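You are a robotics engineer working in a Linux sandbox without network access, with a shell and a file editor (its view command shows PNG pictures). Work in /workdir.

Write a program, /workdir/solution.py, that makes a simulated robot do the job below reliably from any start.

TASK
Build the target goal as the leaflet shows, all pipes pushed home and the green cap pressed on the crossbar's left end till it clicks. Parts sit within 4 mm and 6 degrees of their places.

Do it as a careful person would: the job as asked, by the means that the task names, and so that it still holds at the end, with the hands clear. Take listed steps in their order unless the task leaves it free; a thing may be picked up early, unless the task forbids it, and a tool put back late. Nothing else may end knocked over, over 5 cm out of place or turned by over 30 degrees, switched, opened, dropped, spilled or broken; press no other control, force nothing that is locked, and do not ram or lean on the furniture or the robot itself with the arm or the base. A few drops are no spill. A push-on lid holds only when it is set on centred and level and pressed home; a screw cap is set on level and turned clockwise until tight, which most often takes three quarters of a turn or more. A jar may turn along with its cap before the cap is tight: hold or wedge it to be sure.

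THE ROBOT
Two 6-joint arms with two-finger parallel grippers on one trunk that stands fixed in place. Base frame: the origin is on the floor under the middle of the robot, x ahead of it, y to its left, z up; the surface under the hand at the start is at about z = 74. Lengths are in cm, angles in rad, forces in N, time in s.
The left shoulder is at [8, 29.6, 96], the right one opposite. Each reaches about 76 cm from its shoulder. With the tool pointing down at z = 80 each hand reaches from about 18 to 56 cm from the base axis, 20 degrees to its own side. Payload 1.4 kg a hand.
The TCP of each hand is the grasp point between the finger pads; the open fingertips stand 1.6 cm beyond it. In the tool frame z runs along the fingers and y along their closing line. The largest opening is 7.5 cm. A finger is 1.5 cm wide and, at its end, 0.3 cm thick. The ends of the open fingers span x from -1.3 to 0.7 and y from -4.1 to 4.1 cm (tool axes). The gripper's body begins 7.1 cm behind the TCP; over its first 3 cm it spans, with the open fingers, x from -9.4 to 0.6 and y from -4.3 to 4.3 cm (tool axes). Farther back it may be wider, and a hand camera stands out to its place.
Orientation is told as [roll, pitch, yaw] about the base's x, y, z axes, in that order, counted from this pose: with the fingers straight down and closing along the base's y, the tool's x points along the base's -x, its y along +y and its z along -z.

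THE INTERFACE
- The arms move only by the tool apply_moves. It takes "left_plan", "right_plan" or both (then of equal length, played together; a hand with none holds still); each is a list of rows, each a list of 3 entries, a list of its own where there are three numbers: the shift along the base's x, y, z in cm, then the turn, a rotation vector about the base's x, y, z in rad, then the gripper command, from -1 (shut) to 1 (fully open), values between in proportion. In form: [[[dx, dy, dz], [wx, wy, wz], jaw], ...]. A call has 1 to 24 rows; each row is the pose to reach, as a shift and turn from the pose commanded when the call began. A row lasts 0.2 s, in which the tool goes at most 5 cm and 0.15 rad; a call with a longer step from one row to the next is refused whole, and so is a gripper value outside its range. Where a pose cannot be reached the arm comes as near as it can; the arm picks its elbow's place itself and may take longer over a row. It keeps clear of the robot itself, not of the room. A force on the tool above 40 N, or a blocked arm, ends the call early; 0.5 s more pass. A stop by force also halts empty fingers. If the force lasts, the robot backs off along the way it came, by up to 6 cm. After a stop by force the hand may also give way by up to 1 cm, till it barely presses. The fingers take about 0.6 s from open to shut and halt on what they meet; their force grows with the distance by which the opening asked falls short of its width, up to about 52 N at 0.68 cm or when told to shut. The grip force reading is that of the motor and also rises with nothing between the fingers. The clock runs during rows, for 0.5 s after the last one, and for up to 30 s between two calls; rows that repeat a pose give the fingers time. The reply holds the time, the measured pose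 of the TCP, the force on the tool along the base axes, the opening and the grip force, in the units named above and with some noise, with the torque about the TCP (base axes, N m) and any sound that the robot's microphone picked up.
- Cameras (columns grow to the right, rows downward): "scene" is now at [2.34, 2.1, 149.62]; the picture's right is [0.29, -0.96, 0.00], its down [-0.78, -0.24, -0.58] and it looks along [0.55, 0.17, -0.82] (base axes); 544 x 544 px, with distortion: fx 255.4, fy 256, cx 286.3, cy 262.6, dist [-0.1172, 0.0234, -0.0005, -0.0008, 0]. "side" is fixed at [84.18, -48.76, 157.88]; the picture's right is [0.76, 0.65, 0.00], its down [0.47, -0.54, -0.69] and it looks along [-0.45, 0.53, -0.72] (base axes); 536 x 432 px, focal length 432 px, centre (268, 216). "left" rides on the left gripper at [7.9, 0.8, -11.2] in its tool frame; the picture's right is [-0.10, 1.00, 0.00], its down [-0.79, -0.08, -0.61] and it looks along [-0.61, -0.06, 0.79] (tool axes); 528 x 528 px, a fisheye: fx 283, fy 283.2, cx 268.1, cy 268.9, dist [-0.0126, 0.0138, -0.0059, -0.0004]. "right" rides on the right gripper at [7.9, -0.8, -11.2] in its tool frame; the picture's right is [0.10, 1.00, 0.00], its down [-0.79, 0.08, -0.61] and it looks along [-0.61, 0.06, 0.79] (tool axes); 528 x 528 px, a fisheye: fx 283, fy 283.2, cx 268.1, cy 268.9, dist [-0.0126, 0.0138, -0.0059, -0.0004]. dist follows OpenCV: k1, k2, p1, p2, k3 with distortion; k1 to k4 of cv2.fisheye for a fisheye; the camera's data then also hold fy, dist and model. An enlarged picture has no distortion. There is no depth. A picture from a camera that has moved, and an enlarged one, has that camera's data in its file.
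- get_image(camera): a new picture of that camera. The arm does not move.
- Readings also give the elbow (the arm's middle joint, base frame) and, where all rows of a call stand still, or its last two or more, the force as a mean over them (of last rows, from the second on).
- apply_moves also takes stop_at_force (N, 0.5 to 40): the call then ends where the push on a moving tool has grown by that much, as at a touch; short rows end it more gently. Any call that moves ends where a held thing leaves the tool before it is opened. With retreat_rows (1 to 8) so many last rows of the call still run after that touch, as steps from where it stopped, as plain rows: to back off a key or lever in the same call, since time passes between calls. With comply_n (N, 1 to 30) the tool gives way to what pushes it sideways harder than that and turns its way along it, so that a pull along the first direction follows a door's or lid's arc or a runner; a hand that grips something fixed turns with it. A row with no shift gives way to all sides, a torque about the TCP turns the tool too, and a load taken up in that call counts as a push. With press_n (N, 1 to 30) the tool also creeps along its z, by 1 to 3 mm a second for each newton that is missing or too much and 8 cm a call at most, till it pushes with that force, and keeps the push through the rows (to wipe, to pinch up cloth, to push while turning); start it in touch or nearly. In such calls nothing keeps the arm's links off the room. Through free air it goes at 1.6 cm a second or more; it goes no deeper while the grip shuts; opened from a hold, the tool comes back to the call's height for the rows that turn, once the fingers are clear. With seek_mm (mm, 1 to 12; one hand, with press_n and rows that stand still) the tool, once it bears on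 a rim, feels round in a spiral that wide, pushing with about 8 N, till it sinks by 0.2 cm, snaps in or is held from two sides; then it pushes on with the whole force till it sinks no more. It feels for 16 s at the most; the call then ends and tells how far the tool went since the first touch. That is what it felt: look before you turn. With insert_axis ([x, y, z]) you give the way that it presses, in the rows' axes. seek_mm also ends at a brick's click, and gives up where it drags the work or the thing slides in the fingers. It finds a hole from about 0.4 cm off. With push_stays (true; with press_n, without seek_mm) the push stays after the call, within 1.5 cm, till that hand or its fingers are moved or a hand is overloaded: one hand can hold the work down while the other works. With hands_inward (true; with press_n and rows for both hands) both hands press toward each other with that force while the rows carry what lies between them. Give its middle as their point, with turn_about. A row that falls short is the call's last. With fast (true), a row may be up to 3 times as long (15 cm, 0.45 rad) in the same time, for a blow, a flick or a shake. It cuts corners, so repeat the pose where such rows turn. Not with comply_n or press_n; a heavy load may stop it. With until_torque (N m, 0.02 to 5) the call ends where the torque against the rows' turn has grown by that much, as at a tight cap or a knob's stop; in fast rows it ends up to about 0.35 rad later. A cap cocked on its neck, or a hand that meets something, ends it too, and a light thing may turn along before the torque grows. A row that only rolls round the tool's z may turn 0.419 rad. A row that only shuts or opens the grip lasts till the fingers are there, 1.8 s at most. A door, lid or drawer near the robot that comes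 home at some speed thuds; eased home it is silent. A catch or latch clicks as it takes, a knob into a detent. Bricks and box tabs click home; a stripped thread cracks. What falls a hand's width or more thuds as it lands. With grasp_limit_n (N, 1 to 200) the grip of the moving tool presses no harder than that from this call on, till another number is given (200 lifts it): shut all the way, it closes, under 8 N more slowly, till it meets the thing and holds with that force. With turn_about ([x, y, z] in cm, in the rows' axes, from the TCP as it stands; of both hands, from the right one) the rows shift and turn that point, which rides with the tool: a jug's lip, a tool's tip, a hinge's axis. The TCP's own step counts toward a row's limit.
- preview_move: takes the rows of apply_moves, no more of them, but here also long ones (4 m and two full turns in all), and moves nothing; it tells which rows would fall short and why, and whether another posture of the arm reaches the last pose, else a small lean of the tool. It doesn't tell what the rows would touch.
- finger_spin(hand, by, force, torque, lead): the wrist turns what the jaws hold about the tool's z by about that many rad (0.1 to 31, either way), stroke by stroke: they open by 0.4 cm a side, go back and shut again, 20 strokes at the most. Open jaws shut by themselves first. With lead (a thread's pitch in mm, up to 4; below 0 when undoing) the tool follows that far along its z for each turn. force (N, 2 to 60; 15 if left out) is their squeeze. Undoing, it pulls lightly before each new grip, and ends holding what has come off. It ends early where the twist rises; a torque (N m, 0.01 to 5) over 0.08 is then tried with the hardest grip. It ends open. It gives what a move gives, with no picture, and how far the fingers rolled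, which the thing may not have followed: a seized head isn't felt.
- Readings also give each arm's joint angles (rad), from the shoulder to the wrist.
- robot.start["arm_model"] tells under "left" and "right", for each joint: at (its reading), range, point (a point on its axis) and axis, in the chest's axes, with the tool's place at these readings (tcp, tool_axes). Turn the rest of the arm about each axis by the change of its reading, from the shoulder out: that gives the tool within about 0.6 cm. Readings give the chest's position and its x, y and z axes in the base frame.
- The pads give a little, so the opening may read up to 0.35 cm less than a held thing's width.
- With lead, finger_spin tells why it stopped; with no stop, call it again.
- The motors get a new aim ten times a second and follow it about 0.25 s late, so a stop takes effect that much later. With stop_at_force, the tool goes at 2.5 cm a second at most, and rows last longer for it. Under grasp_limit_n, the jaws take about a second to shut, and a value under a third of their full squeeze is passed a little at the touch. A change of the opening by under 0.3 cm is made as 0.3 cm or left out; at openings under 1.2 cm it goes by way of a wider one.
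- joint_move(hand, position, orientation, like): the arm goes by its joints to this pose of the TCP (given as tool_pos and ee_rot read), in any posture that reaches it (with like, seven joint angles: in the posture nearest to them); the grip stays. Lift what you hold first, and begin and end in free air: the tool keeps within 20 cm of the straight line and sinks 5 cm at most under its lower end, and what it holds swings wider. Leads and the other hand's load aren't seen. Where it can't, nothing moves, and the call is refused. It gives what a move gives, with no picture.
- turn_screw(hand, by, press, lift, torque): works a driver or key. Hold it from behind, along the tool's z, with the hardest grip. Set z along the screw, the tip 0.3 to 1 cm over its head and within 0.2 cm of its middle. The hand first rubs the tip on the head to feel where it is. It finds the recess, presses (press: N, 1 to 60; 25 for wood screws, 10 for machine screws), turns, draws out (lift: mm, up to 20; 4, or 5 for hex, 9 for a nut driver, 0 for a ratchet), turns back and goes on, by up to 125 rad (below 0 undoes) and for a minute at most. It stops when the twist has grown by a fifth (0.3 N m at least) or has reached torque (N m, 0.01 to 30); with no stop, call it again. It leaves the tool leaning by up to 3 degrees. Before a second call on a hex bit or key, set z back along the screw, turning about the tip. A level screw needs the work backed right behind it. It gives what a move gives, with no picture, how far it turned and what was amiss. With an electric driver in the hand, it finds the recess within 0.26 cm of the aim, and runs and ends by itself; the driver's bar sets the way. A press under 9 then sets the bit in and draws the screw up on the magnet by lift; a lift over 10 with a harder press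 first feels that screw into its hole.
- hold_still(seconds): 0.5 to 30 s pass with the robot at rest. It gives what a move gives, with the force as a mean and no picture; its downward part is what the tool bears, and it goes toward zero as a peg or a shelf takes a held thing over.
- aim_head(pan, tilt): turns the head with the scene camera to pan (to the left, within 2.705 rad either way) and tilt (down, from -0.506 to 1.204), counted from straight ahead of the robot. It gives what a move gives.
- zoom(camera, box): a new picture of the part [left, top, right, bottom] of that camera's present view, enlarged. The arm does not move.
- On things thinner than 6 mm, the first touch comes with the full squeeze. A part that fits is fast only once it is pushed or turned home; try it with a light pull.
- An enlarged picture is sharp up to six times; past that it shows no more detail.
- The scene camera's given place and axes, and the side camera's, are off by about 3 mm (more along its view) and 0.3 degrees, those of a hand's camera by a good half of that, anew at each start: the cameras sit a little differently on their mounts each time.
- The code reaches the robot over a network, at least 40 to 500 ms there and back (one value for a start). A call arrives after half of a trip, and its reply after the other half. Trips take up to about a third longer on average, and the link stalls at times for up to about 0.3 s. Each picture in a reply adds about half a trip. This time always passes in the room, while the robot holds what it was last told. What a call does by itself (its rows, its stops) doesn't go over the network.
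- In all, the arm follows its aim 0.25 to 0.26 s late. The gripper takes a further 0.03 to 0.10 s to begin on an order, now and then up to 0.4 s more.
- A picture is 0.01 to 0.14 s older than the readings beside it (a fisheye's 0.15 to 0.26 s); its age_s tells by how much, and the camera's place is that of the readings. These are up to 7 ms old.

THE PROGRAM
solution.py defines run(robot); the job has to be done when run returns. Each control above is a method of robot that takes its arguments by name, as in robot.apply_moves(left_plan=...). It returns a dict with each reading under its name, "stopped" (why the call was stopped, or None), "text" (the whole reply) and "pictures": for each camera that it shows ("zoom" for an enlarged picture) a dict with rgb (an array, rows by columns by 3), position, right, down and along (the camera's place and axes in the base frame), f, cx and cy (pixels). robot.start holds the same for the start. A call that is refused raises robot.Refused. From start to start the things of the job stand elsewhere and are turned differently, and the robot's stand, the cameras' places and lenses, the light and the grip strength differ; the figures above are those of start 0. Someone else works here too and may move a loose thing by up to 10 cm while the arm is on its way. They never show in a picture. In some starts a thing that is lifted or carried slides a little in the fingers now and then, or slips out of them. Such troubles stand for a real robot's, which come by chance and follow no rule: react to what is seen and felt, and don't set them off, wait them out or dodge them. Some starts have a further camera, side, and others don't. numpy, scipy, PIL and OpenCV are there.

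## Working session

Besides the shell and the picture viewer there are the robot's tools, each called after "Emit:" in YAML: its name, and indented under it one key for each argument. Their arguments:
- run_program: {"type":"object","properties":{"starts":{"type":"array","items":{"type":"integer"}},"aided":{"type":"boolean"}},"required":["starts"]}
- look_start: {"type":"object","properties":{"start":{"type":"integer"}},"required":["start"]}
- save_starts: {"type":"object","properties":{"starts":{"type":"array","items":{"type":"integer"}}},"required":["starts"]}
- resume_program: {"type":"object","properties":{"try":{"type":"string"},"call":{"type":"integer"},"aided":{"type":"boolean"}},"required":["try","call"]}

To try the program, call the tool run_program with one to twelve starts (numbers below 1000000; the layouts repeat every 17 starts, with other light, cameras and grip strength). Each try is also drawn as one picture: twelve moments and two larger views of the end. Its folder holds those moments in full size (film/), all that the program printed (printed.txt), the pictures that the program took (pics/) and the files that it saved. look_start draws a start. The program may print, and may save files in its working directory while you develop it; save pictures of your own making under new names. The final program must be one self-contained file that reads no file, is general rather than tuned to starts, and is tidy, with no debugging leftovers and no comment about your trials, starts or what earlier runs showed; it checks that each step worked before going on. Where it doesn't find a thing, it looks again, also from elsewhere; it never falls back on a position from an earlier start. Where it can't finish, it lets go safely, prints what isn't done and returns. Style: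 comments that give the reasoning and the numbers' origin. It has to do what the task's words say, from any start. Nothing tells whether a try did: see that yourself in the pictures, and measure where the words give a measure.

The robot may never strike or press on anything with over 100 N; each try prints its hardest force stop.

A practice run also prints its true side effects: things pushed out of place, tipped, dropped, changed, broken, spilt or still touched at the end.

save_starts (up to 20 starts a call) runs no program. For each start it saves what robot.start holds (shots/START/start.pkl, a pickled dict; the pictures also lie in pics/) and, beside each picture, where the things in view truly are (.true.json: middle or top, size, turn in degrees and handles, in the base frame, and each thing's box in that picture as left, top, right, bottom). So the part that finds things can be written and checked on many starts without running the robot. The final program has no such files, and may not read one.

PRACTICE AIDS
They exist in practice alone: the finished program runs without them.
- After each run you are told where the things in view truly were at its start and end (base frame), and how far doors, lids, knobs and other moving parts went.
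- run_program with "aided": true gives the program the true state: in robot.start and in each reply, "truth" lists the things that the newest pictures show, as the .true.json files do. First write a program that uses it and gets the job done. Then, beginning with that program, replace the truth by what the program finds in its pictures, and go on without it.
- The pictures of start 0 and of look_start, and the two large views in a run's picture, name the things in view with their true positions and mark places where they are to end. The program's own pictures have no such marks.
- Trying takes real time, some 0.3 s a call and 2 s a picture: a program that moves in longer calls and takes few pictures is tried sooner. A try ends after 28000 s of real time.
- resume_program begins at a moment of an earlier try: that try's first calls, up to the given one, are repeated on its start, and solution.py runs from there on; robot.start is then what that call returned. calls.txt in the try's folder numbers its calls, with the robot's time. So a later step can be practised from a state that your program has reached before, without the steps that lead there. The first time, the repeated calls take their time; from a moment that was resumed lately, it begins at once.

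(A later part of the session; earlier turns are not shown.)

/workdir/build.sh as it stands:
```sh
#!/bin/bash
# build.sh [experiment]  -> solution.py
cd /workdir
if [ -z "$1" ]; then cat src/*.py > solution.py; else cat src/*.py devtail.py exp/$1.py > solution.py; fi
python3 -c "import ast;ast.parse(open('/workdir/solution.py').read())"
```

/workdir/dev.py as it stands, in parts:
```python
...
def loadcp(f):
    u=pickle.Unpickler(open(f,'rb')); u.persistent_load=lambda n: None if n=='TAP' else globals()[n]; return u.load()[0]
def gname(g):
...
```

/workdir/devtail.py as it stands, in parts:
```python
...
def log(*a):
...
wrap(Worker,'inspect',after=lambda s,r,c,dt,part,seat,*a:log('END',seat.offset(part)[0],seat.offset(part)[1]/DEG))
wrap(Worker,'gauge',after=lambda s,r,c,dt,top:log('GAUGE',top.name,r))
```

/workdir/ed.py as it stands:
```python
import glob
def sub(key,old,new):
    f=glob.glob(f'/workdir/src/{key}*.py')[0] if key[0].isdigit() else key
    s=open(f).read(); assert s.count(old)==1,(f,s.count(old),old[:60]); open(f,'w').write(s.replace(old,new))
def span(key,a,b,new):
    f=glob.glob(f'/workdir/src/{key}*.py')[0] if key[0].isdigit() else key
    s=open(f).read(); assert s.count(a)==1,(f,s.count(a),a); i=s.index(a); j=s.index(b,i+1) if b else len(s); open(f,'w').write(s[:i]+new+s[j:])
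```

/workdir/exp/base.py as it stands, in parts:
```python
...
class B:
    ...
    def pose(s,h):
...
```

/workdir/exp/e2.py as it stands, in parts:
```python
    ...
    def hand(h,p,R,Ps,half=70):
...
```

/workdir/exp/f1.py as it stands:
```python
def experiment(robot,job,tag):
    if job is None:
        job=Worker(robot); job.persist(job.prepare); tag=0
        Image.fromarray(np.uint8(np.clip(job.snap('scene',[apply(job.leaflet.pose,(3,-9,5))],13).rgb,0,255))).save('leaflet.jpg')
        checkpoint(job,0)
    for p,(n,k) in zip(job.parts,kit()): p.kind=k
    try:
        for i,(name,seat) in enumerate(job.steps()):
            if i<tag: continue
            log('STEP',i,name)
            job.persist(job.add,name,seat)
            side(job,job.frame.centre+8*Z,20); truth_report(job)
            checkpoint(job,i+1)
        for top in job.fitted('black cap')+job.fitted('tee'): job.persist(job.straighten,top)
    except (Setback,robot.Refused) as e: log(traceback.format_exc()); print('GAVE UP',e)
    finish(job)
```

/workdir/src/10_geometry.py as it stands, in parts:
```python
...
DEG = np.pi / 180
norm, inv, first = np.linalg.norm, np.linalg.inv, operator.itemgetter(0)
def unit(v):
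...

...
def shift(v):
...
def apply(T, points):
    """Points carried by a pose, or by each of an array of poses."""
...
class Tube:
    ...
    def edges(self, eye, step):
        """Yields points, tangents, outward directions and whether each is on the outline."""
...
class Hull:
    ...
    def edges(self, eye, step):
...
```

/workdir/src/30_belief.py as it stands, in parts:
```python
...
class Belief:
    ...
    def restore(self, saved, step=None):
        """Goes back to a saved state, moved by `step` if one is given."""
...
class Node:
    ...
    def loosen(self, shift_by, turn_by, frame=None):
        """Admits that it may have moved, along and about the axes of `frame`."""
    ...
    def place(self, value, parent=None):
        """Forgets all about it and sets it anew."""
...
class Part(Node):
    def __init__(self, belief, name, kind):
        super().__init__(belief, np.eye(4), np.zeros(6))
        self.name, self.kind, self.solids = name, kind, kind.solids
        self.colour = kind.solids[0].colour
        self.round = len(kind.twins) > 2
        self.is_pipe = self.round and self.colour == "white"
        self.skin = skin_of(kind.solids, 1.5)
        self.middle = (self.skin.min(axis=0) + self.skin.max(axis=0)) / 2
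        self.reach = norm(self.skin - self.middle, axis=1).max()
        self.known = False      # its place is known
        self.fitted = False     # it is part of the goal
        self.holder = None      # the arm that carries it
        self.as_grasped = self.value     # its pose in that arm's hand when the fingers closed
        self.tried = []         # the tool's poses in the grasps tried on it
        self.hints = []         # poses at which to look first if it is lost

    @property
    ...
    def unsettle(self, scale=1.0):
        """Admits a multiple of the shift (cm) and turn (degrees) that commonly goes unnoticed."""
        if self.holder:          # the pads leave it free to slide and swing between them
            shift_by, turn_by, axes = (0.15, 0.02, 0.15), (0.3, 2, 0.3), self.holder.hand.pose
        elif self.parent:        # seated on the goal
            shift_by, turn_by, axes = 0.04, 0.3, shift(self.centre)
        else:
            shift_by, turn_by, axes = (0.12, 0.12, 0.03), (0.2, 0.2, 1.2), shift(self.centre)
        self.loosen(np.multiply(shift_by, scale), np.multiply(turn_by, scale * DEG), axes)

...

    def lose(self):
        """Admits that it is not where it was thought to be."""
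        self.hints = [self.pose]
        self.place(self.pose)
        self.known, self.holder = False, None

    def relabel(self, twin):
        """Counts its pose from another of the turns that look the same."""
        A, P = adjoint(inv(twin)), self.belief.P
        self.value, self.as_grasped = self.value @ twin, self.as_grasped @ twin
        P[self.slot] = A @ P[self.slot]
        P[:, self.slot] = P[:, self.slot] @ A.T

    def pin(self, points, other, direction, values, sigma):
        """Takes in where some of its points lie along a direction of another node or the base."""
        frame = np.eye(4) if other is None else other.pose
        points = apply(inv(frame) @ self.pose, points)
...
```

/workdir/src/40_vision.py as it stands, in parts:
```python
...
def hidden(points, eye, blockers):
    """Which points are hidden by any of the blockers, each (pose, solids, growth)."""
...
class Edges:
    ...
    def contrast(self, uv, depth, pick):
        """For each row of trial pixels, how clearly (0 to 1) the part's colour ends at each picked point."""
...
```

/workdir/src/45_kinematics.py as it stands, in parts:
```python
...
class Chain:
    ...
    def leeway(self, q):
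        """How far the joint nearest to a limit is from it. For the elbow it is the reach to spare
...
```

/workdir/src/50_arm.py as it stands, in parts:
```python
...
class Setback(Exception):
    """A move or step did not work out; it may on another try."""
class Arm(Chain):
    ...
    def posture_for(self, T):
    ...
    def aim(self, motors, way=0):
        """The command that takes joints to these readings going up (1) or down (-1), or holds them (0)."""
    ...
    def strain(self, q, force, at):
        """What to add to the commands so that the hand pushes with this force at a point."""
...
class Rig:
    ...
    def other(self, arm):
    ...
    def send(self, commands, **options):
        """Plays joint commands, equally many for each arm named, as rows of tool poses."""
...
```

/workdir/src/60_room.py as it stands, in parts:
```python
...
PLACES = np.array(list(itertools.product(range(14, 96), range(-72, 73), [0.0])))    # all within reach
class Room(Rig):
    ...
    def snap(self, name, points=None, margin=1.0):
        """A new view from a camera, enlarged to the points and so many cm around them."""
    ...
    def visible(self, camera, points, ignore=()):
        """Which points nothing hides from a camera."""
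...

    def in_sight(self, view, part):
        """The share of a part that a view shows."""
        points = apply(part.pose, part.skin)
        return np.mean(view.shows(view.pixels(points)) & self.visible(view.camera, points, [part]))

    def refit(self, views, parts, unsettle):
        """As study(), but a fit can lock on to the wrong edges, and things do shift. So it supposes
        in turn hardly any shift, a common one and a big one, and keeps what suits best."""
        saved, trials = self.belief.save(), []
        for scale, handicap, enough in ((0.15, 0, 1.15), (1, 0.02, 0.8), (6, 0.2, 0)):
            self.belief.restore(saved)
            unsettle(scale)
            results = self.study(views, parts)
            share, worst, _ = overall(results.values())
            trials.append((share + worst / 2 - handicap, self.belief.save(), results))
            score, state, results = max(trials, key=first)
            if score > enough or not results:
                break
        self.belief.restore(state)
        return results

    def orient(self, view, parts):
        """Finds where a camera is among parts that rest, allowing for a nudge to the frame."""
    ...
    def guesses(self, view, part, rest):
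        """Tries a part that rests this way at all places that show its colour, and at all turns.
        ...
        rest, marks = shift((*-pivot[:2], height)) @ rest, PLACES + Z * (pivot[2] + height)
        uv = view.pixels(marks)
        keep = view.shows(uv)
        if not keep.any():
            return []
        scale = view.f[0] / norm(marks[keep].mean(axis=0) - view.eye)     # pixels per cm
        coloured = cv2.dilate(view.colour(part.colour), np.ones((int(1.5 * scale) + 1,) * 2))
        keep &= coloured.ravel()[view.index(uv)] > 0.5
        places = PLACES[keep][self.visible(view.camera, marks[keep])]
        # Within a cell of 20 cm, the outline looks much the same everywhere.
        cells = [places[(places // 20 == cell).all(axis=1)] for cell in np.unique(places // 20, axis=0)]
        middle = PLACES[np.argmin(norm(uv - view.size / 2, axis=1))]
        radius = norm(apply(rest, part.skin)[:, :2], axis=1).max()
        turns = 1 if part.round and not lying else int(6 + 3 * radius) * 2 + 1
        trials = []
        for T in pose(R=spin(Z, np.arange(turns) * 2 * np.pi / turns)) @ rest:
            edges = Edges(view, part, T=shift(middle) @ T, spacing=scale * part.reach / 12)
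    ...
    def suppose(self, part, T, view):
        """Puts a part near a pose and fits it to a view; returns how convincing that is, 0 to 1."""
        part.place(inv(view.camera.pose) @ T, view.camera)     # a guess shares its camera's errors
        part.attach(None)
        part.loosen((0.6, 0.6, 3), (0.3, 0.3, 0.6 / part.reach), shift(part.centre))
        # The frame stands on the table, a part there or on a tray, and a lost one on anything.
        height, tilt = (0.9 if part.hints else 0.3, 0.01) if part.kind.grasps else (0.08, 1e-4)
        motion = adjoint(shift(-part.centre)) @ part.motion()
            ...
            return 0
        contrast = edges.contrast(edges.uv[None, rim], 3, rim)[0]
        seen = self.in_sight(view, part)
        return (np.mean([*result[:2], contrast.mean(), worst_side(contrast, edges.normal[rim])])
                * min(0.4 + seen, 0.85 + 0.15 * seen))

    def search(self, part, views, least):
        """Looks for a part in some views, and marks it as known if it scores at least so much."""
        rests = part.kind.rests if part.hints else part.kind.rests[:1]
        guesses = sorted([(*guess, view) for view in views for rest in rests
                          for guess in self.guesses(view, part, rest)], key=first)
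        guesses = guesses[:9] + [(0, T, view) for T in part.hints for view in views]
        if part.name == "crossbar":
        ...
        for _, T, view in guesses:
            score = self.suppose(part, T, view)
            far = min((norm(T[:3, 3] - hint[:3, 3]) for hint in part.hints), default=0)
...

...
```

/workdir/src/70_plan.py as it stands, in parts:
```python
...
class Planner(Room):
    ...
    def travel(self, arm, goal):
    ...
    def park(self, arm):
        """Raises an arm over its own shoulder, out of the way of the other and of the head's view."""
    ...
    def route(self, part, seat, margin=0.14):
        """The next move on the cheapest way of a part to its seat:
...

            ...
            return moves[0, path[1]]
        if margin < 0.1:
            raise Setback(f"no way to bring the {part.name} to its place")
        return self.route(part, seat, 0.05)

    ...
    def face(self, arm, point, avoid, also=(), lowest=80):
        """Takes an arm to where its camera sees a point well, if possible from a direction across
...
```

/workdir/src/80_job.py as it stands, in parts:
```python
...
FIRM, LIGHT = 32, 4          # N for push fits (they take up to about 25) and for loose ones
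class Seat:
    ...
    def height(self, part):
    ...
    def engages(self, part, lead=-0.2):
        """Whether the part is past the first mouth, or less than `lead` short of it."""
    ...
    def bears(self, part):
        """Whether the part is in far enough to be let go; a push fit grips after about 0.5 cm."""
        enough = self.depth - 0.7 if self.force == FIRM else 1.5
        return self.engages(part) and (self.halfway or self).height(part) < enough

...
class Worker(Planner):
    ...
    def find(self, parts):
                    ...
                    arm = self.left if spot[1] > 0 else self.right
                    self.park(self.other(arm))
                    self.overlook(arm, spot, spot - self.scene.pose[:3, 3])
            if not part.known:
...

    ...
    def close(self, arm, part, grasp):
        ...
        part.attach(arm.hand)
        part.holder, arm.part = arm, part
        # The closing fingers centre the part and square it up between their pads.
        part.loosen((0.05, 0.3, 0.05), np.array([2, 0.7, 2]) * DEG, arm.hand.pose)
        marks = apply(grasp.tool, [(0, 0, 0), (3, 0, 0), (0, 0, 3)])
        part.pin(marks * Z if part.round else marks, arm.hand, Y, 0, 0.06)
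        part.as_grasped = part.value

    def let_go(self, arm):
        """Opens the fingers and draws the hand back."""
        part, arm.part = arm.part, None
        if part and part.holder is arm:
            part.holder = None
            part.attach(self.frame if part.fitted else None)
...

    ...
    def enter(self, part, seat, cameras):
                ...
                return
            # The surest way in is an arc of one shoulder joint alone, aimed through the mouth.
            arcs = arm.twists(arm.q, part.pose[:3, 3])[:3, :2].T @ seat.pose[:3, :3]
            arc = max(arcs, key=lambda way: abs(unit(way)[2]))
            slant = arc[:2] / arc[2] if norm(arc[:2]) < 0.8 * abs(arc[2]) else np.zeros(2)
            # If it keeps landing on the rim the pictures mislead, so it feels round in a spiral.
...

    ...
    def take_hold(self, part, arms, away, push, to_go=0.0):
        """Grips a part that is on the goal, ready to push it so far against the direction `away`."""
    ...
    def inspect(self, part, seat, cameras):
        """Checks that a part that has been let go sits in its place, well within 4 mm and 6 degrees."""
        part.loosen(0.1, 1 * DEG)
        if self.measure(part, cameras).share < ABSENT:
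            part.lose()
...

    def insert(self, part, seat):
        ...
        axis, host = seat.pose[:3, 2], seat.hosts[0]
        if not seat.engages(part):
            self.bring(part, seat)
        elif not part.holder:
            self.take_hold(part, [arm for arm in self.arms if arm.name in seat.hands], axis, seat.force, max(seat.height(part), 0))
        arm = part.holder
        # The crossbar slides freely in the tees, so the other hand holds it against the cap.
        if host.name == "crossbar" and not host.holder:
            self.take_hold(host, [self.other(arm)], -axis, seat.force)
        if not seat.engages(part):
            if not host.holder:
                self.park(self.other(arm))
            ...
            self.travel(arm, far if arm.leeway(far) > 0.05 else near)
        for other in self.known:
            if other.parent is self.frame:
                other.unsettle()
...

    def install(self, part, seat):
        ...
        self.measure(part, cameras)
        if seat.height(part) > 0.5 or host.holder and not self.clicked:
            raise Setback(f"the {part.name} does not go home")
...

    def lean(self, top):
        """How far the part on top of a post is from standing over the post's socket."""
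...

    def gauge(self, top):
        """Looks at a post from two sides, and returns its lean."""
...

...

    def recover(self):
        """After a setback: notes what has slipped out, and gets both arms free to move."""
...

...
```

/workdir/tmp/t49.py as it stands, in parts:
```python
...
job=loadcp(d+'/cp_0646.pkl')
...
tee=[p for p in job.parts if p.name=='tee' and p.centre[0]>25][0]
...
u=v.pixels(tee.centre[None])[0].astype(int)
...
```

View /workdir/tmp/m.jpg

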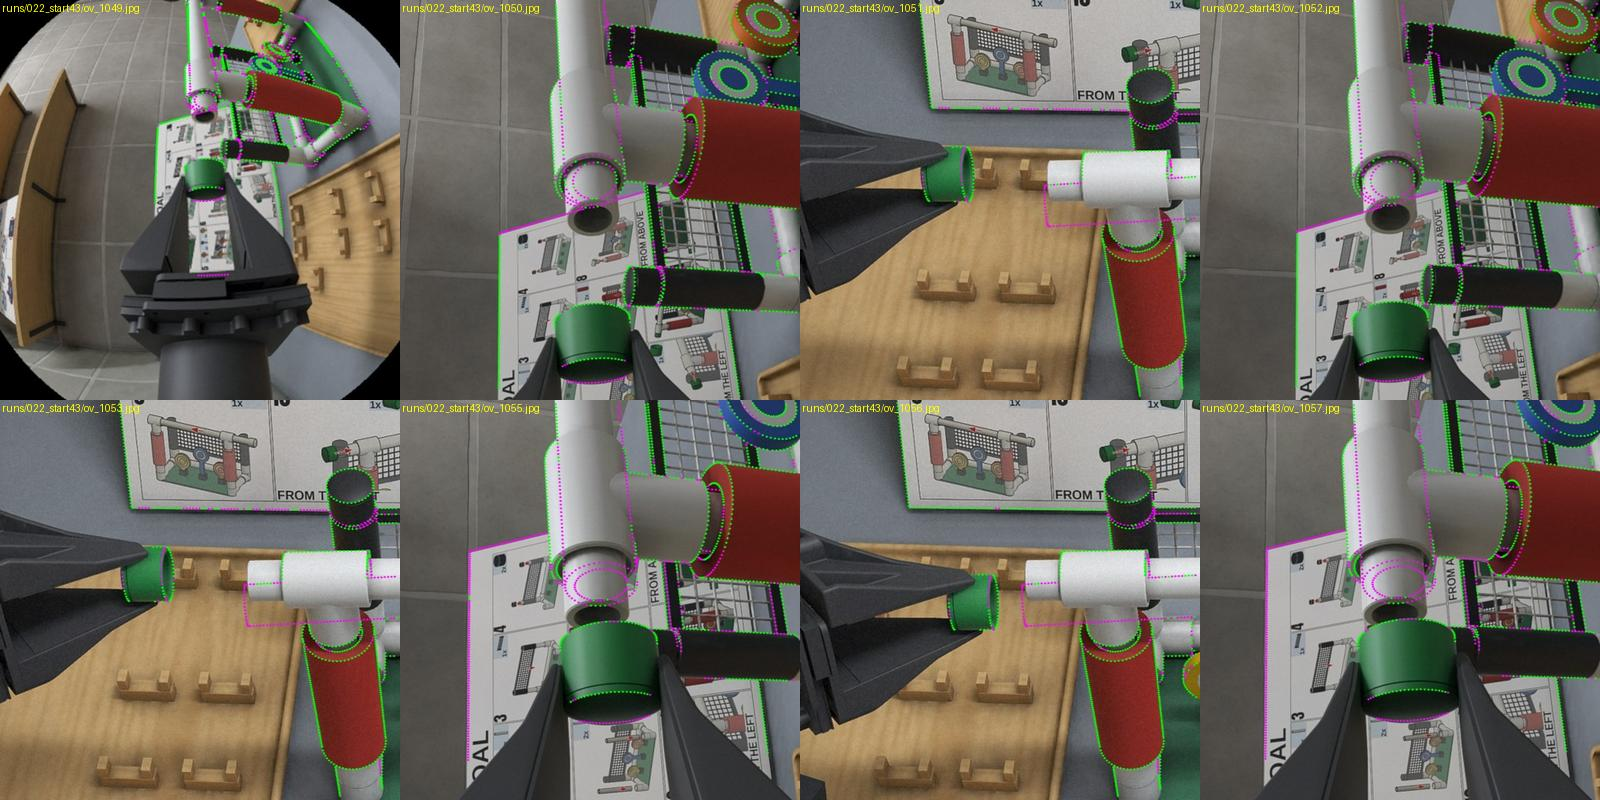

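```bash
cd /workdir && cp -r src tmp/src_022 && python3 - <<'EOF'
from ed import *
# --- lost parts
sub('30','''        self.hints = []         # poses at which to look first if it is lost
''','''        self.hints = []         # poses at which to look first, from its loss till it is grasped
        self.refuted = []       # places where it seemed to be since, but was not
''')
sub('30','''        if self.holder:          # the pads leave it free to slide and swing between them
''','''        if self.holder and not self.fitted:      # the pads leave it free to slide and swing
''')
span('30','    def lose(self):','    def relabel','''    def lose(self):
        """Admits that it is not where it was thought to be."""
        if self.hints:
            self.refuted.append(self.centre)
        self.hints = self.hints or [self.pose]
        self.place(self.pose)
        self.known, self.holder = False, None

    def odds(self, T):
        """A bonus for finding it at this pose. Someone may move a thing by 10 cm, but won't tip it."""
        centre = apply(T, self.middle)
        far = min((norm((centre - apply(hint, self.middle))[:2]) for hint in self.hints), default=0)
        as_it_was = bool(self.hints) and far < 12 and abs(abs(T[2, 2]) - abs(self.hints[0][2, 2])) < 0.3
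        return 0.1 * as_it_was - min(far / 400, 0.1) - 0.2 * any(norm(centre - place) < 2 for place in self.refuted)

''')
sub('60','''    def in_sight(self, view, part):''','''    def claimed(self, view, points, part):
        """Which points line up with something else of the part's colour, which would look the same."""
        alike = [(p.pose, [s for s in p.solids if s.colour == part.colour], 0.2) for p in self.known if p is not part]
        return hidden(2 * points - view.eye, view.eye, alike)

    def in_sight(self, view, part):''')
sub('60','''        places = PLACES[keep][self.visible(view.camera, marks[keep])]''',
'''        places = PLACES[keep][self.visible(view.camera, marks[keep]) & ~self.claimed(view, marks[keep], part)]''')
sub('60','''        contrast = edges.contrast(edges.uv[None, rim], 3, rim)[0]
''','''        contrast = edges.contrast(edges.uv[None, rim], 3, rim)[0]
        contrast *= ~self.claimed(view, apply(part.pose, edges.points[rim]), part)
''')
span('60','        guesses = sorted([(*guess, view)','        guesses = guesses[:9]','''        guesses = sorted([(cost - 2 * part.odds(T), T, view) for view in views for rest in rests
                          for cost, T in self.guesses(view, part, rest)], key=first)
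''')
span('60','            score = self.suppose(part, T, view)','            self.belief.restore(saved)\n            part.known, self','''            trials.append((self.suppose(part, T, view) + part.odds(part.pose), part.pose, view))
''')
sub('70','''        if margin < 0.1:
            raise Setback(f"no way to bring the {part.name} to its place")
        return self.route(part, seat, 0.05)''','''        if margin > 0.1:
            return self.route(part, seat, 0.05)
        if part.hints:           # it may have been mistaken for something else
            part.lose()
        raise Setback(f"no way to bring the {part.name} to its place")''')
# --- grasp of a fitted part
span('80','        part.holder, arm.part = arm, part\n','    def let_go','''        part.holder, arm.part = arm, part
        part.hints, part.refuted = [], []
        if part.fitted:          # the goal holds it, and the hand gives way
            part.loosen(0.1, 0)
            return
        # The closing fingers centre the part and square it up between their pads.
        part.loosen((0.05, 0.3, 0.05), np.array([2, 0.7, 2]) * DEG, arm.hand.pose)
        marks = apply(grasp.tool, [(0, 0, 0), (3, 0, 0), (0, 0, 3)])
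        part.pin(marks * Z if part.round else marks, arm.hand, Y, 0, 0.06)
        part.as_grasped = part.value

''')
# --- no slanted arc for a part that is already through one mouth
sub('80','''            # The surest way in is an arc of one shoulder joint alone, aimed through the mouth.
''','''            # The surest way in is an arc of one shoulder joint alone, aimed through the mouth,
            # unless the part already runs in another mouth.
''')
sub('80','if norm(arc[:2]) < 0.8 * abs(arc[2]) else','if norm(arc[:2]) < 0.8 * abs(arc[2]) and not seat.halfway else')
# --- judge the depth once the hand is out of the way
sub('80','enough = self.depth - 0.7 if self.force == FIRM else 1.5','enough = min(self.depth - 0.7, np.inf if self.force == FIRM else 1.5)')
sub('80','''        part.loosen(0.1, 1 * DEG)
        if self.measure''','''        # Its end was hard to see between the fingers, so its depth is measured anew.
        part.loosen((0.1, 0.1, 0.3 + abs(seat.height(part)) / 2), 1 * DEG, seat.pose)
        if self.measure''')
sub('80','if seat.height(part) > 0.5 or host.holder and not self.clicked:','if not seat.bears(part) or host.holder and not self.clicked:')
# --- straighten with the eyes open
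span('80','    def gauge(self, top):','    def recover','''    def gauge(self, top, arms, avoid=None):
        """Looks at a post from these hands, and returns its lean. Given a direction to avoid, each
        hand first goes to look across it, or across the other's line of sight."""
        goal, middle = [part for part in self.known if part.fitted], top.centre - 8 * Z
        for part in goal[1:]:
            part.loosen((0.15, 0.15, 0.02), 0.6 * DEG, shift(part.centre))
        for arm in arms:
            if avoid is None or self.face(arm, middle, avoid, lowest=84):
                self.orient(self.snap(arm.name), goal)
                self.orient(self.snap(arm.name, [middle], 11), goal)
                avoid = None if avoid is None else middle - arm.camera.pose[:3, 3]
        return self.lean(top)

    def straighten(self, top):
        """A post can lean by 3 degrees in its socket and stays as it was last pushed, which may take
        its top over 4 mm from its place. It is eased back by a pull that grows till it moves."""
        nearest_first = sorted(self.arms, key=lambda arm: arm.side * (self.frame.centre - top.centre)[1])
        for _ in range(3):
            if norm(self.gauge(top, nearest_first, X)) < 0.2:
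                return
            self.take_hold(top, self.arms, Z, push=0)
            arm, pull, frame_at = top.holder, np.zeros(3), self.frame.centre
            self.gauge(top, [self.other(arm)], self.lean(top))
            # The arm's play and bending read like a move of the post, so the cameras have the last word.
            for _ in range(6):
                if norm(self.lean(top)) < 0.1 or norm(pull) > 8 or norm(self.frame.centre - frame_at) > 0.5:
                    break
                for _ in range(8):
                    if norm(self.lean(top)) > 0.05:
                        pull -= 0.3 * unit(self.lean(top))
                        self.send({arm: [arm.aim(arm.anchor) + arm.strain(arm.q, pull, top.centre)] * 2})
                self.gauge(top, self.arms)
            self.let_go(arm)

''')
sub('devtail.py',"after=lambda s,r,c,dt,top:log('GAUGE'","after=lambda s,r,c,dt,top,*a:log('GAUGE'")
sub('dev.py',"return u.load()[0]","job=u.load()[0]; [p.__dict__.setdefault('refuted',[]) for p in job.parts]; return job")
sub('exp/f1.py',"p.kind=k","p.kind=k; p.__dict__.setdefault('refuted',[])")
EOF
cat >> tmp/t49.py <<'EOF'
tee.known=False; tee.place(tee.hints[0]); 
sup=job.suppose
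def f(*a):
    r=sup(*a); print(round(r,2),round(tee.odds(tee.pose),2),tee.centre,tee.pose[:3,2]); return r
job.suppose=f
job.search(tee,views,0.35); print(tee.known,tee.centre)
EOF
python3 - < tmp/t49.py | tail -16; grep -h "search tee" runs/0{19,20,22}*/log.txt | cut -c1-150 | sed -e 's/z \[[^]]*\]//' | head -40
```

```text
0.33116692907761963 [ 31.66  -34.771  77.021]
Fit(share=np.float64(0.5610389610389609), worst=np.float64(0.04261398048920235), points=98)
0.34 0.08 [ 31.835 -34.958  76.631] [0.001 0.002 1.   ]
0.33 0.08 [ 31.812 -34.948  76.662] [0.002 0.004 1.   ]
0 -0.06 [ 48.813 -13.178  75.77 ] [ 0.121 -0.993  0.   ]
0 -0.06 [ 48.798 -16.037  76.49 ] [ 0.951 -0.309  0.   ]
0 -0.08 [51.931 -8.084 76.857] [ 0.935  0.355 -0.001]
0 -0.07 [ 49.344 -10.694  75.77 ] [0.568 0.823 0.   ]
0 -0.03 [ 36.485 -19.617  76.49 ] [-0.999  0.045 -0.   ]
0 -0.02 [ 32.014 -35.526  76.49 ] [-0.266  0.964  0.   ]
0.14 -0.06 [ 48.786 -14.591  77.392] [ 0.028 -0.996  0.082]
0 0.1 [ 28.56  -27.879  76.989] [0.006 0.001 1.   ]
0 0.1 [ 28.56  -27.879  76.989] [0.006 0.001 1.   ]
0 0.1 [ 28.56  -27.879  76.989] [0.006 0.001 1.   ]
0.34 0.08 [ 31.848 -34.978  76.594] [0.002 0.003 1.   ]
True [ 31.848 -34.978  76.594]
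 219 #8 search tee False [0.   0.   2.58]  [0.36 0.21 0.   0.43 0.47 0.   0.47 0.3  0.  ] 8s
 227 #8 search tee False [0.   0.   2.58]  [0.4  0.36 0.43 0.   0.47 0.   0.36 0.25 0.46] 8s
 239 #8 search tee True [ 39.38 -32.18  76.79]  [0.43 0.4  0.   0.   0.   0.47 0.36 0.   0.19 0.46] 8s
 243 #8 search tee True [ 31.89 -32.23  76.81]  [0.36 0.43 0.   0.43 0.   0.29 0.   0.   0.   0.42] 5s
 213 #8 search tee False [0.   0.   2.58]  [0.5  0.47 0.47 0.47 0.47 0.   0.   0.   0.  ] 7s
 221 #8 search tee False [0.   0.   2.58]  [0.47 0.46 0.47 0.5  0.   0.47 0.   0.31 0.  ] 8s
 233 #8 search tee True [ 28.92 -28.29  76.81]  [0.46 0.46 0.5  0.47 0.25 0.3  0.2  0.   0.   0.5 ] 8s
 241 #8 search tee True [ 21.43 -28.29  76.82]  [0.19 0.   0.47 0.4  0.   0.31 0.25 0.   0.25 0.47] 8s
 231 #8 search tee False [0.   0.   2.58]  [0.49 0.46 0.46 0.46 0.46 0.   0.47 0.45 0.49] 8s
 239 #8 search tee False [0.   0.   2.58]  [0.49 0.46 0.45 0.5  0.46 0.46 0.46 0.45 0.  ] 8s
 246 #8 search tee True [ 41.64 -28.31  76.82]  [0.46 0.45 0.46 0.49 0.46 0.5  0.   0.45 0.45 0.5 ] 4s
 250 #8 search tee True [ 49.14 -28.26  76.83]  [0.46 0.46 0.33 0.45 0.45 0.28 0.   0.   0.21 0.43] 4s
 229 #8 search tee True [ 31.24 -12.75  76.87]  [0.61 0.67 0.59 0.65 0.61 0.67 0.59 0.62 0.31 0.65] 8s
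 237 #8 search tee True [ 38.68 -12.78  76.84]  [0.58 0.62 0.63 0.61 0.37 0.   0.39 0.   0.2  0.62] 8s
 128 #8 search tee False [0.   0.   2.58]  [0.49 0.48 0.48 0.46 0.48 0.46 0.5  0.48 0.  ] 5s
 133 #8 search tee False [0.   0.   2.58]  [0.47 0.48 0.48 0.48 0.48 0.48 0.46 0.5  0.  ] 5s
 140 #8 search tee True [ 41.02 -28.01  76.84]  [0.48 0.48 0.48 0.48 0.48 0.46 0.47 0.49 0.   0.5 ] 5s
 145 #8 search tee True [ 48.47 -27.91  76.84]  [0.46 0.48 0.47 0.49 0.   0.3  0.   0.   0.   0.48] 5s
 124 #8 search tee True [ 31.67 -12.59  76.86]  [0.56 0.54 0.6  0.58 0.52 0.61 0.55 0.   0.   0.61] 5s
 129 #8 search tee False [0.   0.   2.58]  [0.51 0.55 0.53 0.39 0.52 0.   0.31 0.   0.35] 5s
 136 #8 search tee True [ 39.1  -12.61  76.84]  [0.55 0.53 0.   0.51 0.52 0.   0.34 0.   0.41 0.54] 5s
 230 #8 search tee False [0.   0.   2.58]  [0.52 0.5  0.49 0.   0.   0.   0.3  0.49 0.  ] 11s
 244 #8 search tee False [0.   0.   2.58]  [0.5  0.5  0.   0.5  0.   0.47 0.   0.   0.31] 14s
 261 #8 search tee True [ 33.81 -33.05  76.84]  [0.   0.   0.51 0.   0.51 0.28 0.17 0.   0.49 0.51] 11s
 271 #8 search tee True [ 26.36 -33.12  76.87]  [0.   0.   0.48 0.   0.   0.49 0.31 0.   0.31 0.49] 10s
 248 #8 search tee False [0.   0.   2.58]  [0.54 0.52 0.48 0.5  0.49 0.49 0.46 0.49 0.35] 14s
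 260 #8 search tee False [0.   0.   2.58]  [0.49 0.5  0.49 0.49 0.52 0.53 0.49 0.   0.46] 11s
 273 #8 search tee True [ 35.95 -28.18  76.87]  [0.49 0.54 0.49 0.5  0.46 0.52 0.49 0.48 0.   0.54] 8s
 278 #8 search tee True [ 43.45 -28.17  76.84]  [0.48 0.48 0.5  0.48 0.   0.   0.18 0.   0.   0.49] 4s
 259 #8 search tee False [0.   0.   2.58]  [0.43 0.43 0.44 0.41 0.2  0.33 0.   0.   0.33] 11s
 268 #8 search tee False [0.   0.   2.58]  [0.44 0.43 0.42 0.25 0.   0.18 0.4  0.37 0.2 ] 9s
 274 #8 search tee True [ 28.65 -27.44  76.86]  [0.43 0.4  0.4  0.   0.26 0.21 0.   0.3  0.19 0.43] 4s
 278 #8 search tee True [ 21.18 -27.5   76.79]  [0.27 0.   0.36 0.   0.   0.   0.28 0.   0.18 0.36] 4s
2544 #657 search tee False [ 28.56 -27.88  76.99]  [0.21 0.35 0.34 0.28 0.33 0.52 0.24 0.34 0.26 0.   0.   0.  ] 13s
2557 #657 search tee True [49.2   6.78 76.02]  [0.32 0.34 0.24 0.   0.25 0.25 0.27 0.51 0.18 0.   0.   0.   0.55] 13s
 254 #8 search tee True [ 31.2  -12.42  76.86]  [0.62 0.66 0.65 0.59 0.6  0.58 0.59 0.58 0.39 0.65] 13s
 264 #8 search tee True [ 38.65 -12.39  76.86]  [0.59 0.58 0.58 0.58 0.38 0.39 0.35 0.   0.17 0.6 ] 11s
```

```bash
cd /workdir && python3 - <<'EOF'
from ed import *
span('80','''        # The crossbar slides freely in the tees''','''        for other in self.known:
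            if other.parent is self.frame''','''        if not seat.engages(part):
            if not host.holder:
                self.park(self.other(arm))
            # In a new posture the hand may be 2 cm off, so it stops farther out if it can.
            far, near = (arm.posture_for(shift(seat.lift + by * axis) @ seat.pose @ inv(part.value)) for by in (1.5, 0))
            self.travel(arm, far if arm.leeway(far) > 0.05 else near)
        # The crossbar slides freely in the tees, so the other hand holds it against the cap.
        if host.name == "crossbar" and not host.holder:
            self.take_hold(host, [self.other(arm)], -axis, seat.force)
''')
sub('80','''        self.park(self.other(arm))
        grasp = grasp._replace(tool=twin @ grasp.tool)''','''        if not self.other(arm).part:
            self.park(self.other(arm))
        grasp = grasp._replace(tool=twin @ grasp.tool)''')
EOF
cat dry.py | head -80; cat dry.sh
```

```text
"""kinematic dry run of the planner on true layouts"""
from dev import *
GREEN=[(57,-11),(63,-27),(53.5,-26),(59,-32.5),(52,-32),(50.5,-33),(60,-30),(76.5,-33),(68,-30.5),(64,-33),(61,-26),(54.5,-27),(67,-15.5),(50.5,-26),(67,-20),(57,-32.5),(63,-28)]
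NAMES={'goal frame':'frame','post pad':'pad','tee fitting':'tee','slip cap':'black cap','net panel':'net'}
ONLY=eval(os.environ.get("ONLY","()"))
class R:
    class Refused(Exception): pass
class Dry(Worker):
    def setq(s,arm,q): arm.read({arm.name+'_joint angles':np.insert(q,2,0),arm.name+'_opening':arm.opening,arm.name+'_force':[0,0,0]}); arm.command=arm.motors
    def follow(s,arm,post):
        post=np.atleast_2d(post); s.rows+=len(post); s.setq(arm,post[-1])
    def send(s,*a,**k): pass
    def grip(s,arm,opening,squeeze=200): arm.jaw=min(opening,7.5); arm.opening=arm.jaw or s.w
    def close(s,arm,part,grasp): s.w=grasp.width-.1; Worker.close(s,arm,part,grasp)
    def snap(s,*a): return None
    def orient(s,*a): return {}
    def locate(s,*a): return Fit(1,1,100)
    def review(s,v): pass
    def watch(s,*a): return True
    def enter(s,part,seat,cameras): s.glide(part.holder,seat.in_line(part,seat.depth-.5)@inv(part.value))
    def push_home(s,part,seat,least):
        s.glide(part.holder,seat.in_line(part,0)@inv(part.value))
        s.clicked=True
        st=min(a.strength(a.q,seat.pose[:3,2],seat.pose[:3,3]) for a in s.arms if a.part)
        if st<min(seat.force,28): s.note('%dN'%st)
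        if b:=seat.hosts[0].holder:
            a=part.holder; res=[]
            for F in (16,24,32):
                push,at=-F*seat.pose[:3,2],part.pose[:3,3]
                qa,qb=a.q+a.strain(a.q,push,at),b.q+b.strain(b.q,-push,at)
                res.append(round(float(s.clearance(a,qa[None],3,b.bodies(qb))[0,0]),1))
            s.note('GAP%s lee%.2f/%.2f zl%s zr%s'%(res,a.leeway(qa),b.leeway(qb),a.hand.pose[:3,2].round(1),b.hand.pose[:3,2].round(1)))
    def note(s,t): s.out.append(t)
    def route(s,part,seat,*a):
        t=time.time(); r=Worker.route(s,part,seat,*a)
        if a: s.note("TIGHT"); return r
        s.note(r[0]+(r[1].name[0].upper() if r[0]=='pick' else '')+('(%.0fs)'%(time.time()-t) if time.time()-t>3 else '')+(gname(r[2]) if s.verbose and r[0] in('pick','pass') else '')); return r
    def post_helper(s,part,seat,force):
        t=time.time(); r=Worker.post_helper(s,part,seat,force)
        h=s.other(part.holder); m=seat.mouths[-1 if h is s.right else 0]; d=m-(s.scene if 'scene' in r else h.camera).pose[:3,3]
        s.note(('NO' if 'scene' in r else '')+'%d/%d'%(norm(d),np.degrees(np.arccos(abs(unit(d)@unit(m-part.holder.camera.pose[:3,3])))))+('(%ds)'%(time.time()-t) if time.time()-t>3 else ''))
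        return r
def make(n,verbose=False):
    r=R(); r.start=pickle.load(open(f'shots/{n}/start.pkl','rb')); job=Dry(r); job.rows=0; job.out=[]; job.verbose=verbose
    for a in job.arms: a.value=a.value*0
    L={}
    for f in glob.glob(f'shots/{n}/pics/*.true.json'):
        for t in json.load(open(f))['things']: L[(t['name'],tuple(t['centre']))]=t
    def put(name,T):
        p=[p for p in job.parts if p.name==name and not p.known][0]; p.place(T); p.known=True; job.note_support(p)
    for t in L.values():
        c=np.array(t['centre']);Rz=rot(Z*(t['yaw']+90)*DEG)
        put(NAMES.get(t['name'],t['name']),pose(c,Rz@rot(-Y*90*DEG))@shift(-Z*t['size'][2]/2) if t['tilt']>45 else pose((c[0],c[1],t['foot_top_z'][0]),Rz))
    put('green cap',shift((*GREEN[n],74)))
    f=job.frame.pose[:3,3]; put('leaflet',shift((f[0]+(14 if n==15 else 18),f[1],74)))
    for a in job.arms: job.setq(a,PARKED)
    return job
def go(job,n,hook=None):
    res=[]
    for i,(name,seat) in enumerate(job.steps()):
        job.out=[]; t=time.time()
        like=[p for p in job.parts if p.name==name and not p.fitted]
        part=min(like,key=lambda p:norm(p.centre-seat.mouths[0]))
        if hook: hook(job,i,part,seat)
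        if ONLY and i not in ONLY: part.place(seat.pose); part.fitted=True; part.attach(job.frame); continue
        try: job.install(part,seat)
        except Setback as e:
            job.note('!!!! %s'%e)
            for a in job.arms: a.part=None; a.jaw=a.opening=4; job.setq(a,PARKED)
            for p in job.parts: p.holder=None
            part.place(seat.pose); part.fitted=True; part.attach(job.frame)
        res.append('%d%s:'%(i,name[0])+' '.join(job.out).replace('pickL fit','L').replace('pickR fit','R'))
    print(n,' | '.join(res),flush=True)
if __name__=='__main__':
    for n in sys.argv[1:]: go(make(int(n)),int(n))
def upto(n,k,verbose=False):
    job=make(n,verbose)
    for i,(name,seat) in enumerate(job.steps()):
        part=min([p for p in job.parts if p.name==name and not p.fitted],key=lambda p:norm(p.centre-seat.mouths[0]))
        if i==k: return job,part,seat
cd /workdir; (python3 - 0 1 2 3 4 5 6 7 < dry.py > tmp/d1.txt 2>&1 & python3 - 8 9 10 11 12 13 14 15 16 < dry.py > tmp/d2.txt 2>&1; wait); cat tmp/d1.txt tmp/d2.txt | sed -e 's/pick//g' -e 's/ fit//g' -e 's/ | /|/g' -e 's/ pass/>/g' -e 's/ \(1[0-9]\|2[0-9]\)\/[6-9][0-9]//g' -e 's/|[0-9]*\([a-z]\):/|\1/g' -e 's/ zl.*//'
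```

```bash
cd /workdir && grep -n "The crossbar slides freely" -B8 -A4 src/80_job.py && (ONLY="(15,)" bash dry.sh) | cut -c1-150
```

```text
361-            self.take_hold(part, [arm for arm in self.arms if arm.name in seat.hands], axis, seat.force, max(seat.height(part), 0))
362-        arm = part.holder
363-        if not seat.engages(part):
364-            if not host.holder:
365-                self.park(self.other(arm))
366-            # In a new posture the hand may be 2 cm off, so it stops farther out if it can.
367-            far, near = (arm.posture_for(shift(seat.lift + by * axis) @ seat.pose @ inv(part.value)) for by in (1.5, 0))
368-            self.travel(arm, far if arm.leeway(far) > 0.05 else near)
369:        # The crossbar slides freely in the tees, so the other hand holds it against the cap.
370-        if host.name == "crossbar" and not host.holder:
371-            self.take_hold(host, [self.other(arm)], -axis, seat.force)
372-        for other in self.known:
373-            if other.parent is self.frame:
0 15g:R> NO74/65 GAP[3.0, 3.0, 3.0] lee0.80/0.22
1 15g:R put L NO66/47 GAP[3.0, 3.0, 3.0] lee0.28/0.27
2 15g:R> NO64/69 GAP[3.0, 3.0, 3.0] lee0.92/0.18
3 15g:R> NO69/67 GAP[3.0, 3.0, 3.0] lee0.80/0.17
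4 15g:R put L NO65/64 GAP[3.0, 3.0, 3.0] lee0.31/0.14
5 15g:R> NO61/60 GAP[3.0, 3.0, 3.0] lee0.56/0.22
6 15g:R put L NO67/54 GAP[3.0, 3.0, 3.0] lee0.25/0.16
7 15g:R> NO74/57 27N GAP[3.0, 3.0, 0.3] lee0.89/0.22
8 15g:R put L NO66/61 GAP[3.0, 3.0, 3.0] lee0.16/0.15
9 15g:R put L NO72/57 GAP[3.0, 3.0, 3.0] lee0.29/0.27
10 15g:R put L NO67/53 GAP[3.0, 3.0, 3.0] lee0.20/0.15
11 15g:R put L NO66/61 GAP[3.0, 3.0, 3.0] lee0.16/0.15
12 15g:R> NO77/80 GAP[3.0, 3.0, 3.0] lee0.40/0.43
13 15g:R put L NO65/61 GAP[3.0, 3.0, 3.0] lee0.16/0.16
14 15g:R> NO70/84 GAP[3.0, 3.0, 3.0] lee0.55/0.34
15 15g:R put L NO67/62 GAP[3.0, 3.0, 3.0] lee0.16/0.16
16 15g:R put L NO71/57 GAP[3.0, 3.0, 3.0] lee0.29/0.27
```

```bash
cd /workdir && ./build.sh f1 && du -sh runs && rm -rf runs/00* runs/01[0-8]*; du -sh runs; df -h . | tail -1
```

```text
621M	runs
340M	runs
/dev/vda        252G  1.9G   80G   3% /
```

Emit:
run_program:
  starts: [49,51,50,52]
  aided: true

```text
start 49: the program ran to its end; ended at 2192 s after 992 calls; force stops 0; side effects: none; picture: runs/023_start49/film.png
truly, at the start (base frame, cm): goal frame middle [44.0, -4.6, 76.9], turned -102.0 degrees; long pipe middle [26.3, 22.6, 76.9], turned -90.0 degrees; short pipe middle [44.8, 22.6, 76.9], turned -90.0 degrees; post pad middle [39.5, 40.4, 79.5], turned -161.0 degrees; tee fitting middle [21.8, -28.0, 77.3], turned -90.0 degrees; slip cap middle [36.3, -28.0, 75.7], turned -90.0 degrees; long pipe middle [26.3, 17.1, 76.9], turned -90.0 degrees; short pipe middle [44.8, 17.1, 76.9], turned -90.0 degrees; post pad middle [41.8, 33.5, 80.1], turned -90.0 degrees; tee fitting middle [29.3, -28.0, 77.3], turned -90.0 degrees; slip cap middle [42.3, -28.0, 75.7], turned -90.0 degrees; net panel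 middle [38.5, -52.9, 78.0], turned 1.0 degrees; yellow target middle [34.8, -36.5, 78.4], turned -90.0 degrees; blue target middle [44.8, -36.5, 80.4], turned -90.0 degrees; orange target middle [24.8, -36.5, 78.4], turned -90.0 degrees; crossbar middle [34.8, 28.1, 76.9], turned -90.0 degrees
truly, at the end (base frame, cm): goal frame middle [44.0, -4.6, 76.9], turned -102.0 degrees; long pipe middle [35.4, -15.5, 85.4], turned -180.0 degrees; short pipe middle [47.2, -18.1, 83.4], turned 69.0 degrees; post pad middle [35.5, -15.5, 85.4], turned 78.0 degrees; tee fitting middle [35.4, -15.5, 94.2], turned -103.0 degrees; slip cap middle [47.2, -18.1, 89.2], turned -55.0 degrees; long pipe middle [40.7, 8.9, 85.4], turned -163.0 degrees; short pipe middle [52.5, 6.3, 83.4], turned 143.0 degrees; post pad middle [40.8, 9.0, 85.4], turned -81.0 degrees; tee fitting middle [40.7, 9.0, 94.2], turned -102.0 degrees; slip cap middle [52.5, 6.3, 89.2], turned -3.0 degrees; net panel middle [49.9, -5.9, 83.9], turned 78.0 degrees; yellow target middle [44.9, 2.2, 78.3], turned 78.0 degrees; blue target middle [43.5, -4.5, 80.2], turned -102.0 degrees; orange target middle [42.1, -11.2, 78.2], turned 77.0 degrees; crossbar middle [38.0, -3.4, 95.3], turned 168.0 degrees
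missing [] setbacks []

start 51: the program ran to its end; ended at 2338 s after 1078 calls; force stops 0; side effects: none; picture: runs/023_start51/film.png
truly, at the start (base frame, cm): goal frame middle [54.4, 10.5, 76.9], turned -85.0 degrees; long pipe middle [36.3, 37.6, 76.9], turned -90.0 degrees; short pipe middle [54.8, 37.6, 76.9], turned -90.0 degrees; post pad middle [35.1, 54.7, 79.5], turned -30.0 degrees; tee fitting middle [31.8, -13.0, 77.3], turned -90.0 degrees; slip cap middle [46.3, -13.0, 75.7], turned -90.0 degrees; long pipe middle [36.3, 32.1, 76.9], turned -90.0 degrees; short pipe middle [54.8, 32.1, 76.9], turned -90.0 degrees; post pad middle [56.9, 49.9, 80.1], turned -101.0 degrees; tee fitting middle [39.3, -13.0, 77.3], turned -90.0 degrees; slip cap middle [51.7, -12.4, 75.7], turned 61.0 degrees; net panel middle [44.8, -28.5, 78.6], turned 0.0 degrees; yellow target middle [44.8, -21.5, 78.4], turned -90.0 degrees; blue target middle [54.8, -21.5, 80.4], turned -90.0 degrees; orange target middle [34.8, -21.5, 78.4], turned -90.0 degrees; crossbar middle [44.8, 43.1, 76.9], turned -90.0 degrees
truly, at the end (base frame, cm): goal frame middle [54.2, 10.4, 76.9], turned -86.0 degrees; long pipe middle [49.2, -2.6, 85.4], turned 129.0 degrees; short pipe middle [61.1, -1.7, 83.4], turned 164.0 degrees; post pad middle [49.1, -2.5, 85.4], turned -146.0 degrees; tee fitting middle [49.2, -2.6, 94.2], turned -86.0 degrees; slip cap middle [61.1, -1.6, 89.2], turned -114.0 degrees; long pipe middle [47.3, 22.4, 85.4], turned 165.0 degrees; short pipe middle [59.3, 23.3, 83.4], turned 159.0 degrees; post pad middle [47.2, 22.3, 85.4], turned -116.0 degrees; tee fitting middle [47.3, 22.3, 94.2], turned -85.0 degrees; slip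 cap middle [59.3, 23.2, 89.2], turned 45.0 degrees; net panel middle [60.2, 10.8, 83.9], turned 94.0 degrees; yellow target middle [53.2, 17.1, 78.2], turned -85.0 degrees; blue target middle [53.7, 10.3, 80.2], turned -86.0 degrees; orange target middle [54.2, 3.5, 78.2], turned -86.0 degrees; crossbar middle [48.2, 9.7, 95.3], turned -175.0 degrees
missing [] setbacks [938, 944, 950]

start 50: the program ran to its end; ended at 914 s after 593 calls; force stops 0; side effects: none; picture: runs/023_start50/film.png
truly, at the start (base frame, cm): goal frame middle [54.8, -5.1, 76.9], turned -89.0 degrees; long pipe middle [41.3, 22.6, 76.9], turned -90.0 degrees; short pipe middle [59.8, 22.6, 76.9], turned -90.0 degrees; post pad middle [36.9, 33.7, 80.1], turned 73.0 degrees; tee fitting middle [36.8, -28.0, 77.3], turned -90.0 degrees; slip cap middle [53.3, -33.9, 75.7], turned -104.0 degrees; long pipe middle [41.3, 17.1, 76.9], turned -90.0 degrees; short pipe middle [59.8, 17.1, 76.9], turned -90.0 degrees; post pad middle [51.8, 41.7, 79.5], turned -112.0 degrees; tee fitting middle [44.3, -28.0, 77.3], turned -90.0 degrees; slip cap middle [57.3, -28.0, 75.7], turned -90.0 degrees; net panel middle [49.2, -50.3, 78.0], turned 176.0 degrees; yellow target middle [49.8, -36.5, 78.4], turned -90.0 degrees; blue target middle [59.8, -36.5, 80.4], turned -90.0 degrees; orange target middle [39.8, -36.5, 78.4], turned -90.0 degrees; crossbar middle [49.8, 28.1, 76.9], turned -90.0 degrees
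truly, at the end (base frame, cm): goal frame middle [54.8, -5.1, 76.9], turned -89.0 degrees; long pipe middle [41.3, 22.4, 76.9], turned -90.0 degrees; short pipe middle [61.0, -17.5, 83.4], turned -160.0 degrees; post pad middle [36.9, 33.7, 80.1], turned 73.0 degrees; tee fitting middle [36.8, -28.0, 77.3], turned -90.0 degrees; slip cap middle [53.3, -33.9, 75.7], turned -104.0 degrees; long pipe middle [41.3, 17.0, 76.9], turned -90.0 degrees; short pipe middle [60.7, 7.4, 83.4], turned 5.0 degrees; post pad middle [51.8, 41.7, 79.5], turned -112.0 degrees; tee fitting middle [44.3, -28.0, 77.3], turned -90.0 degrees; slip cap middle [41.5, -5.0, 75.1], turned 39.0 degrees; net panel middle [60.8, -5.0, 83.9], turned -89.0 degrees; yellow target middle [49.8, -36.5, 78.4], turned -90.0 degrees; blue target middle [59.8, -36.5, 80.4], turned -90.0 degrees; orange target middle [39.8, -36.5, 78.4], turned -90.0 degrees; crossbar middle [49.8, 27.9, 76.9], turned -90.0 degrees
GAVE UP the black cap does not go in
missing ['yellow target', 'blue target', 'orange target', 'pad', 'pad', 'crossbar', 'long pipe', 'long pipe', 'tee', 'tee', 'green cap', 'black cap', 'black cap'] setbacks [225, 318, 384, 449, 514, 580]

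start 52: the program ran to its end; ended at 2121 s after 1024 calls; force stops 0; side effects: none; picture: runs/023_start52/film.png
truly, at the start (base frame, cm): goal frame middle [45.8, -0.7, 76.9], turned -83.0 degrees; long pipe middle [32.4, 27.4, 76.9], turned -91.0 degrees; short pipe middle [50.9, 27.1, 76.9], turned -91.0 degrees; post pad middle [48.4, 45.7, 79.5], turned -2.0 degrees; tee fitting middle [26.8, -23.0, 77.3], turned -90.0 degrees; slip cap middle [45.6, -29.8, 75.7], turned 162.0 degrees; long pipe middle [32.3, 21.9, 76.9], turned -91.0 degrees; short pipe middle [50.8, 21.6, 76.9], turned -91.0 degrees; post pad middle [32.0, 39.2, 80.1], turned -34.0 degrees; tee fitting middle [34.3, -23.0, 77.3], turned -90.0 degrees; slip cap middle [47.3, -23.0, 75.7], turned -90.0 degrees; net panel middle [43.9, -45.5, 78.0], turned -175.0 degrees; yellow target middle [39.8, -31.5, 78.4], turned -90.0 degrees; blue target middle [49.8, -31.5, 80.4], turned -90.0 degrees; orange target middle [29.8, -31.5, 78.4], turned -90.0 degrees; crossbar middle [41.0, 32.7, 76.9], turned -91.0 degrees
truly, at the end (base frame, cm): goal frame middle [45.8, -0.7, 76.9], turned -83.0 degrees; long pipe middle [41.4, -13.8, 85.4], turned -87.0 degrees; short pipe middle [53.3, -12.3, 83.4], turned -85.0 degrees; post pad middle [41.3, -13.8, 85.4], turned -70.0 degrees; tee fitting middle [41.3, -13.8, 94.2], turned 97.0 degrees; slip cap middle [53.3, -12.3, 89.2], turned -49.0 degrees; long pipe middle [38.3, 11.0, 85.4], turned -164.0 degrees; short pipe middle [50.1, 12.5, 83.4], turned 147.0 degrees; post pad middle [38.2, 11.0, 85.4], turned -24.0 degrees; tee fitting middle [38.3, 11.0, 94.2], turned -82.0 degrees; slip cap middle [50.2,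 12.5, 89.2], turned -11.0 degrees; net panel middle [51.8, 0.1, 83.9], turned -83.0 degrees; yellow target middle [44.4, 6.0, 78.2], turned -83.0 degrees; blue target middle [45.2, -0.8, 80.2], turned -83.0 degrees; orange target middle [46.1, -7.5, 78.2], turned 97.0 degrees; crossbar middle [39.8, -1.5, 95.4], turned 7.0 degrees
missing [] setbacks []
```

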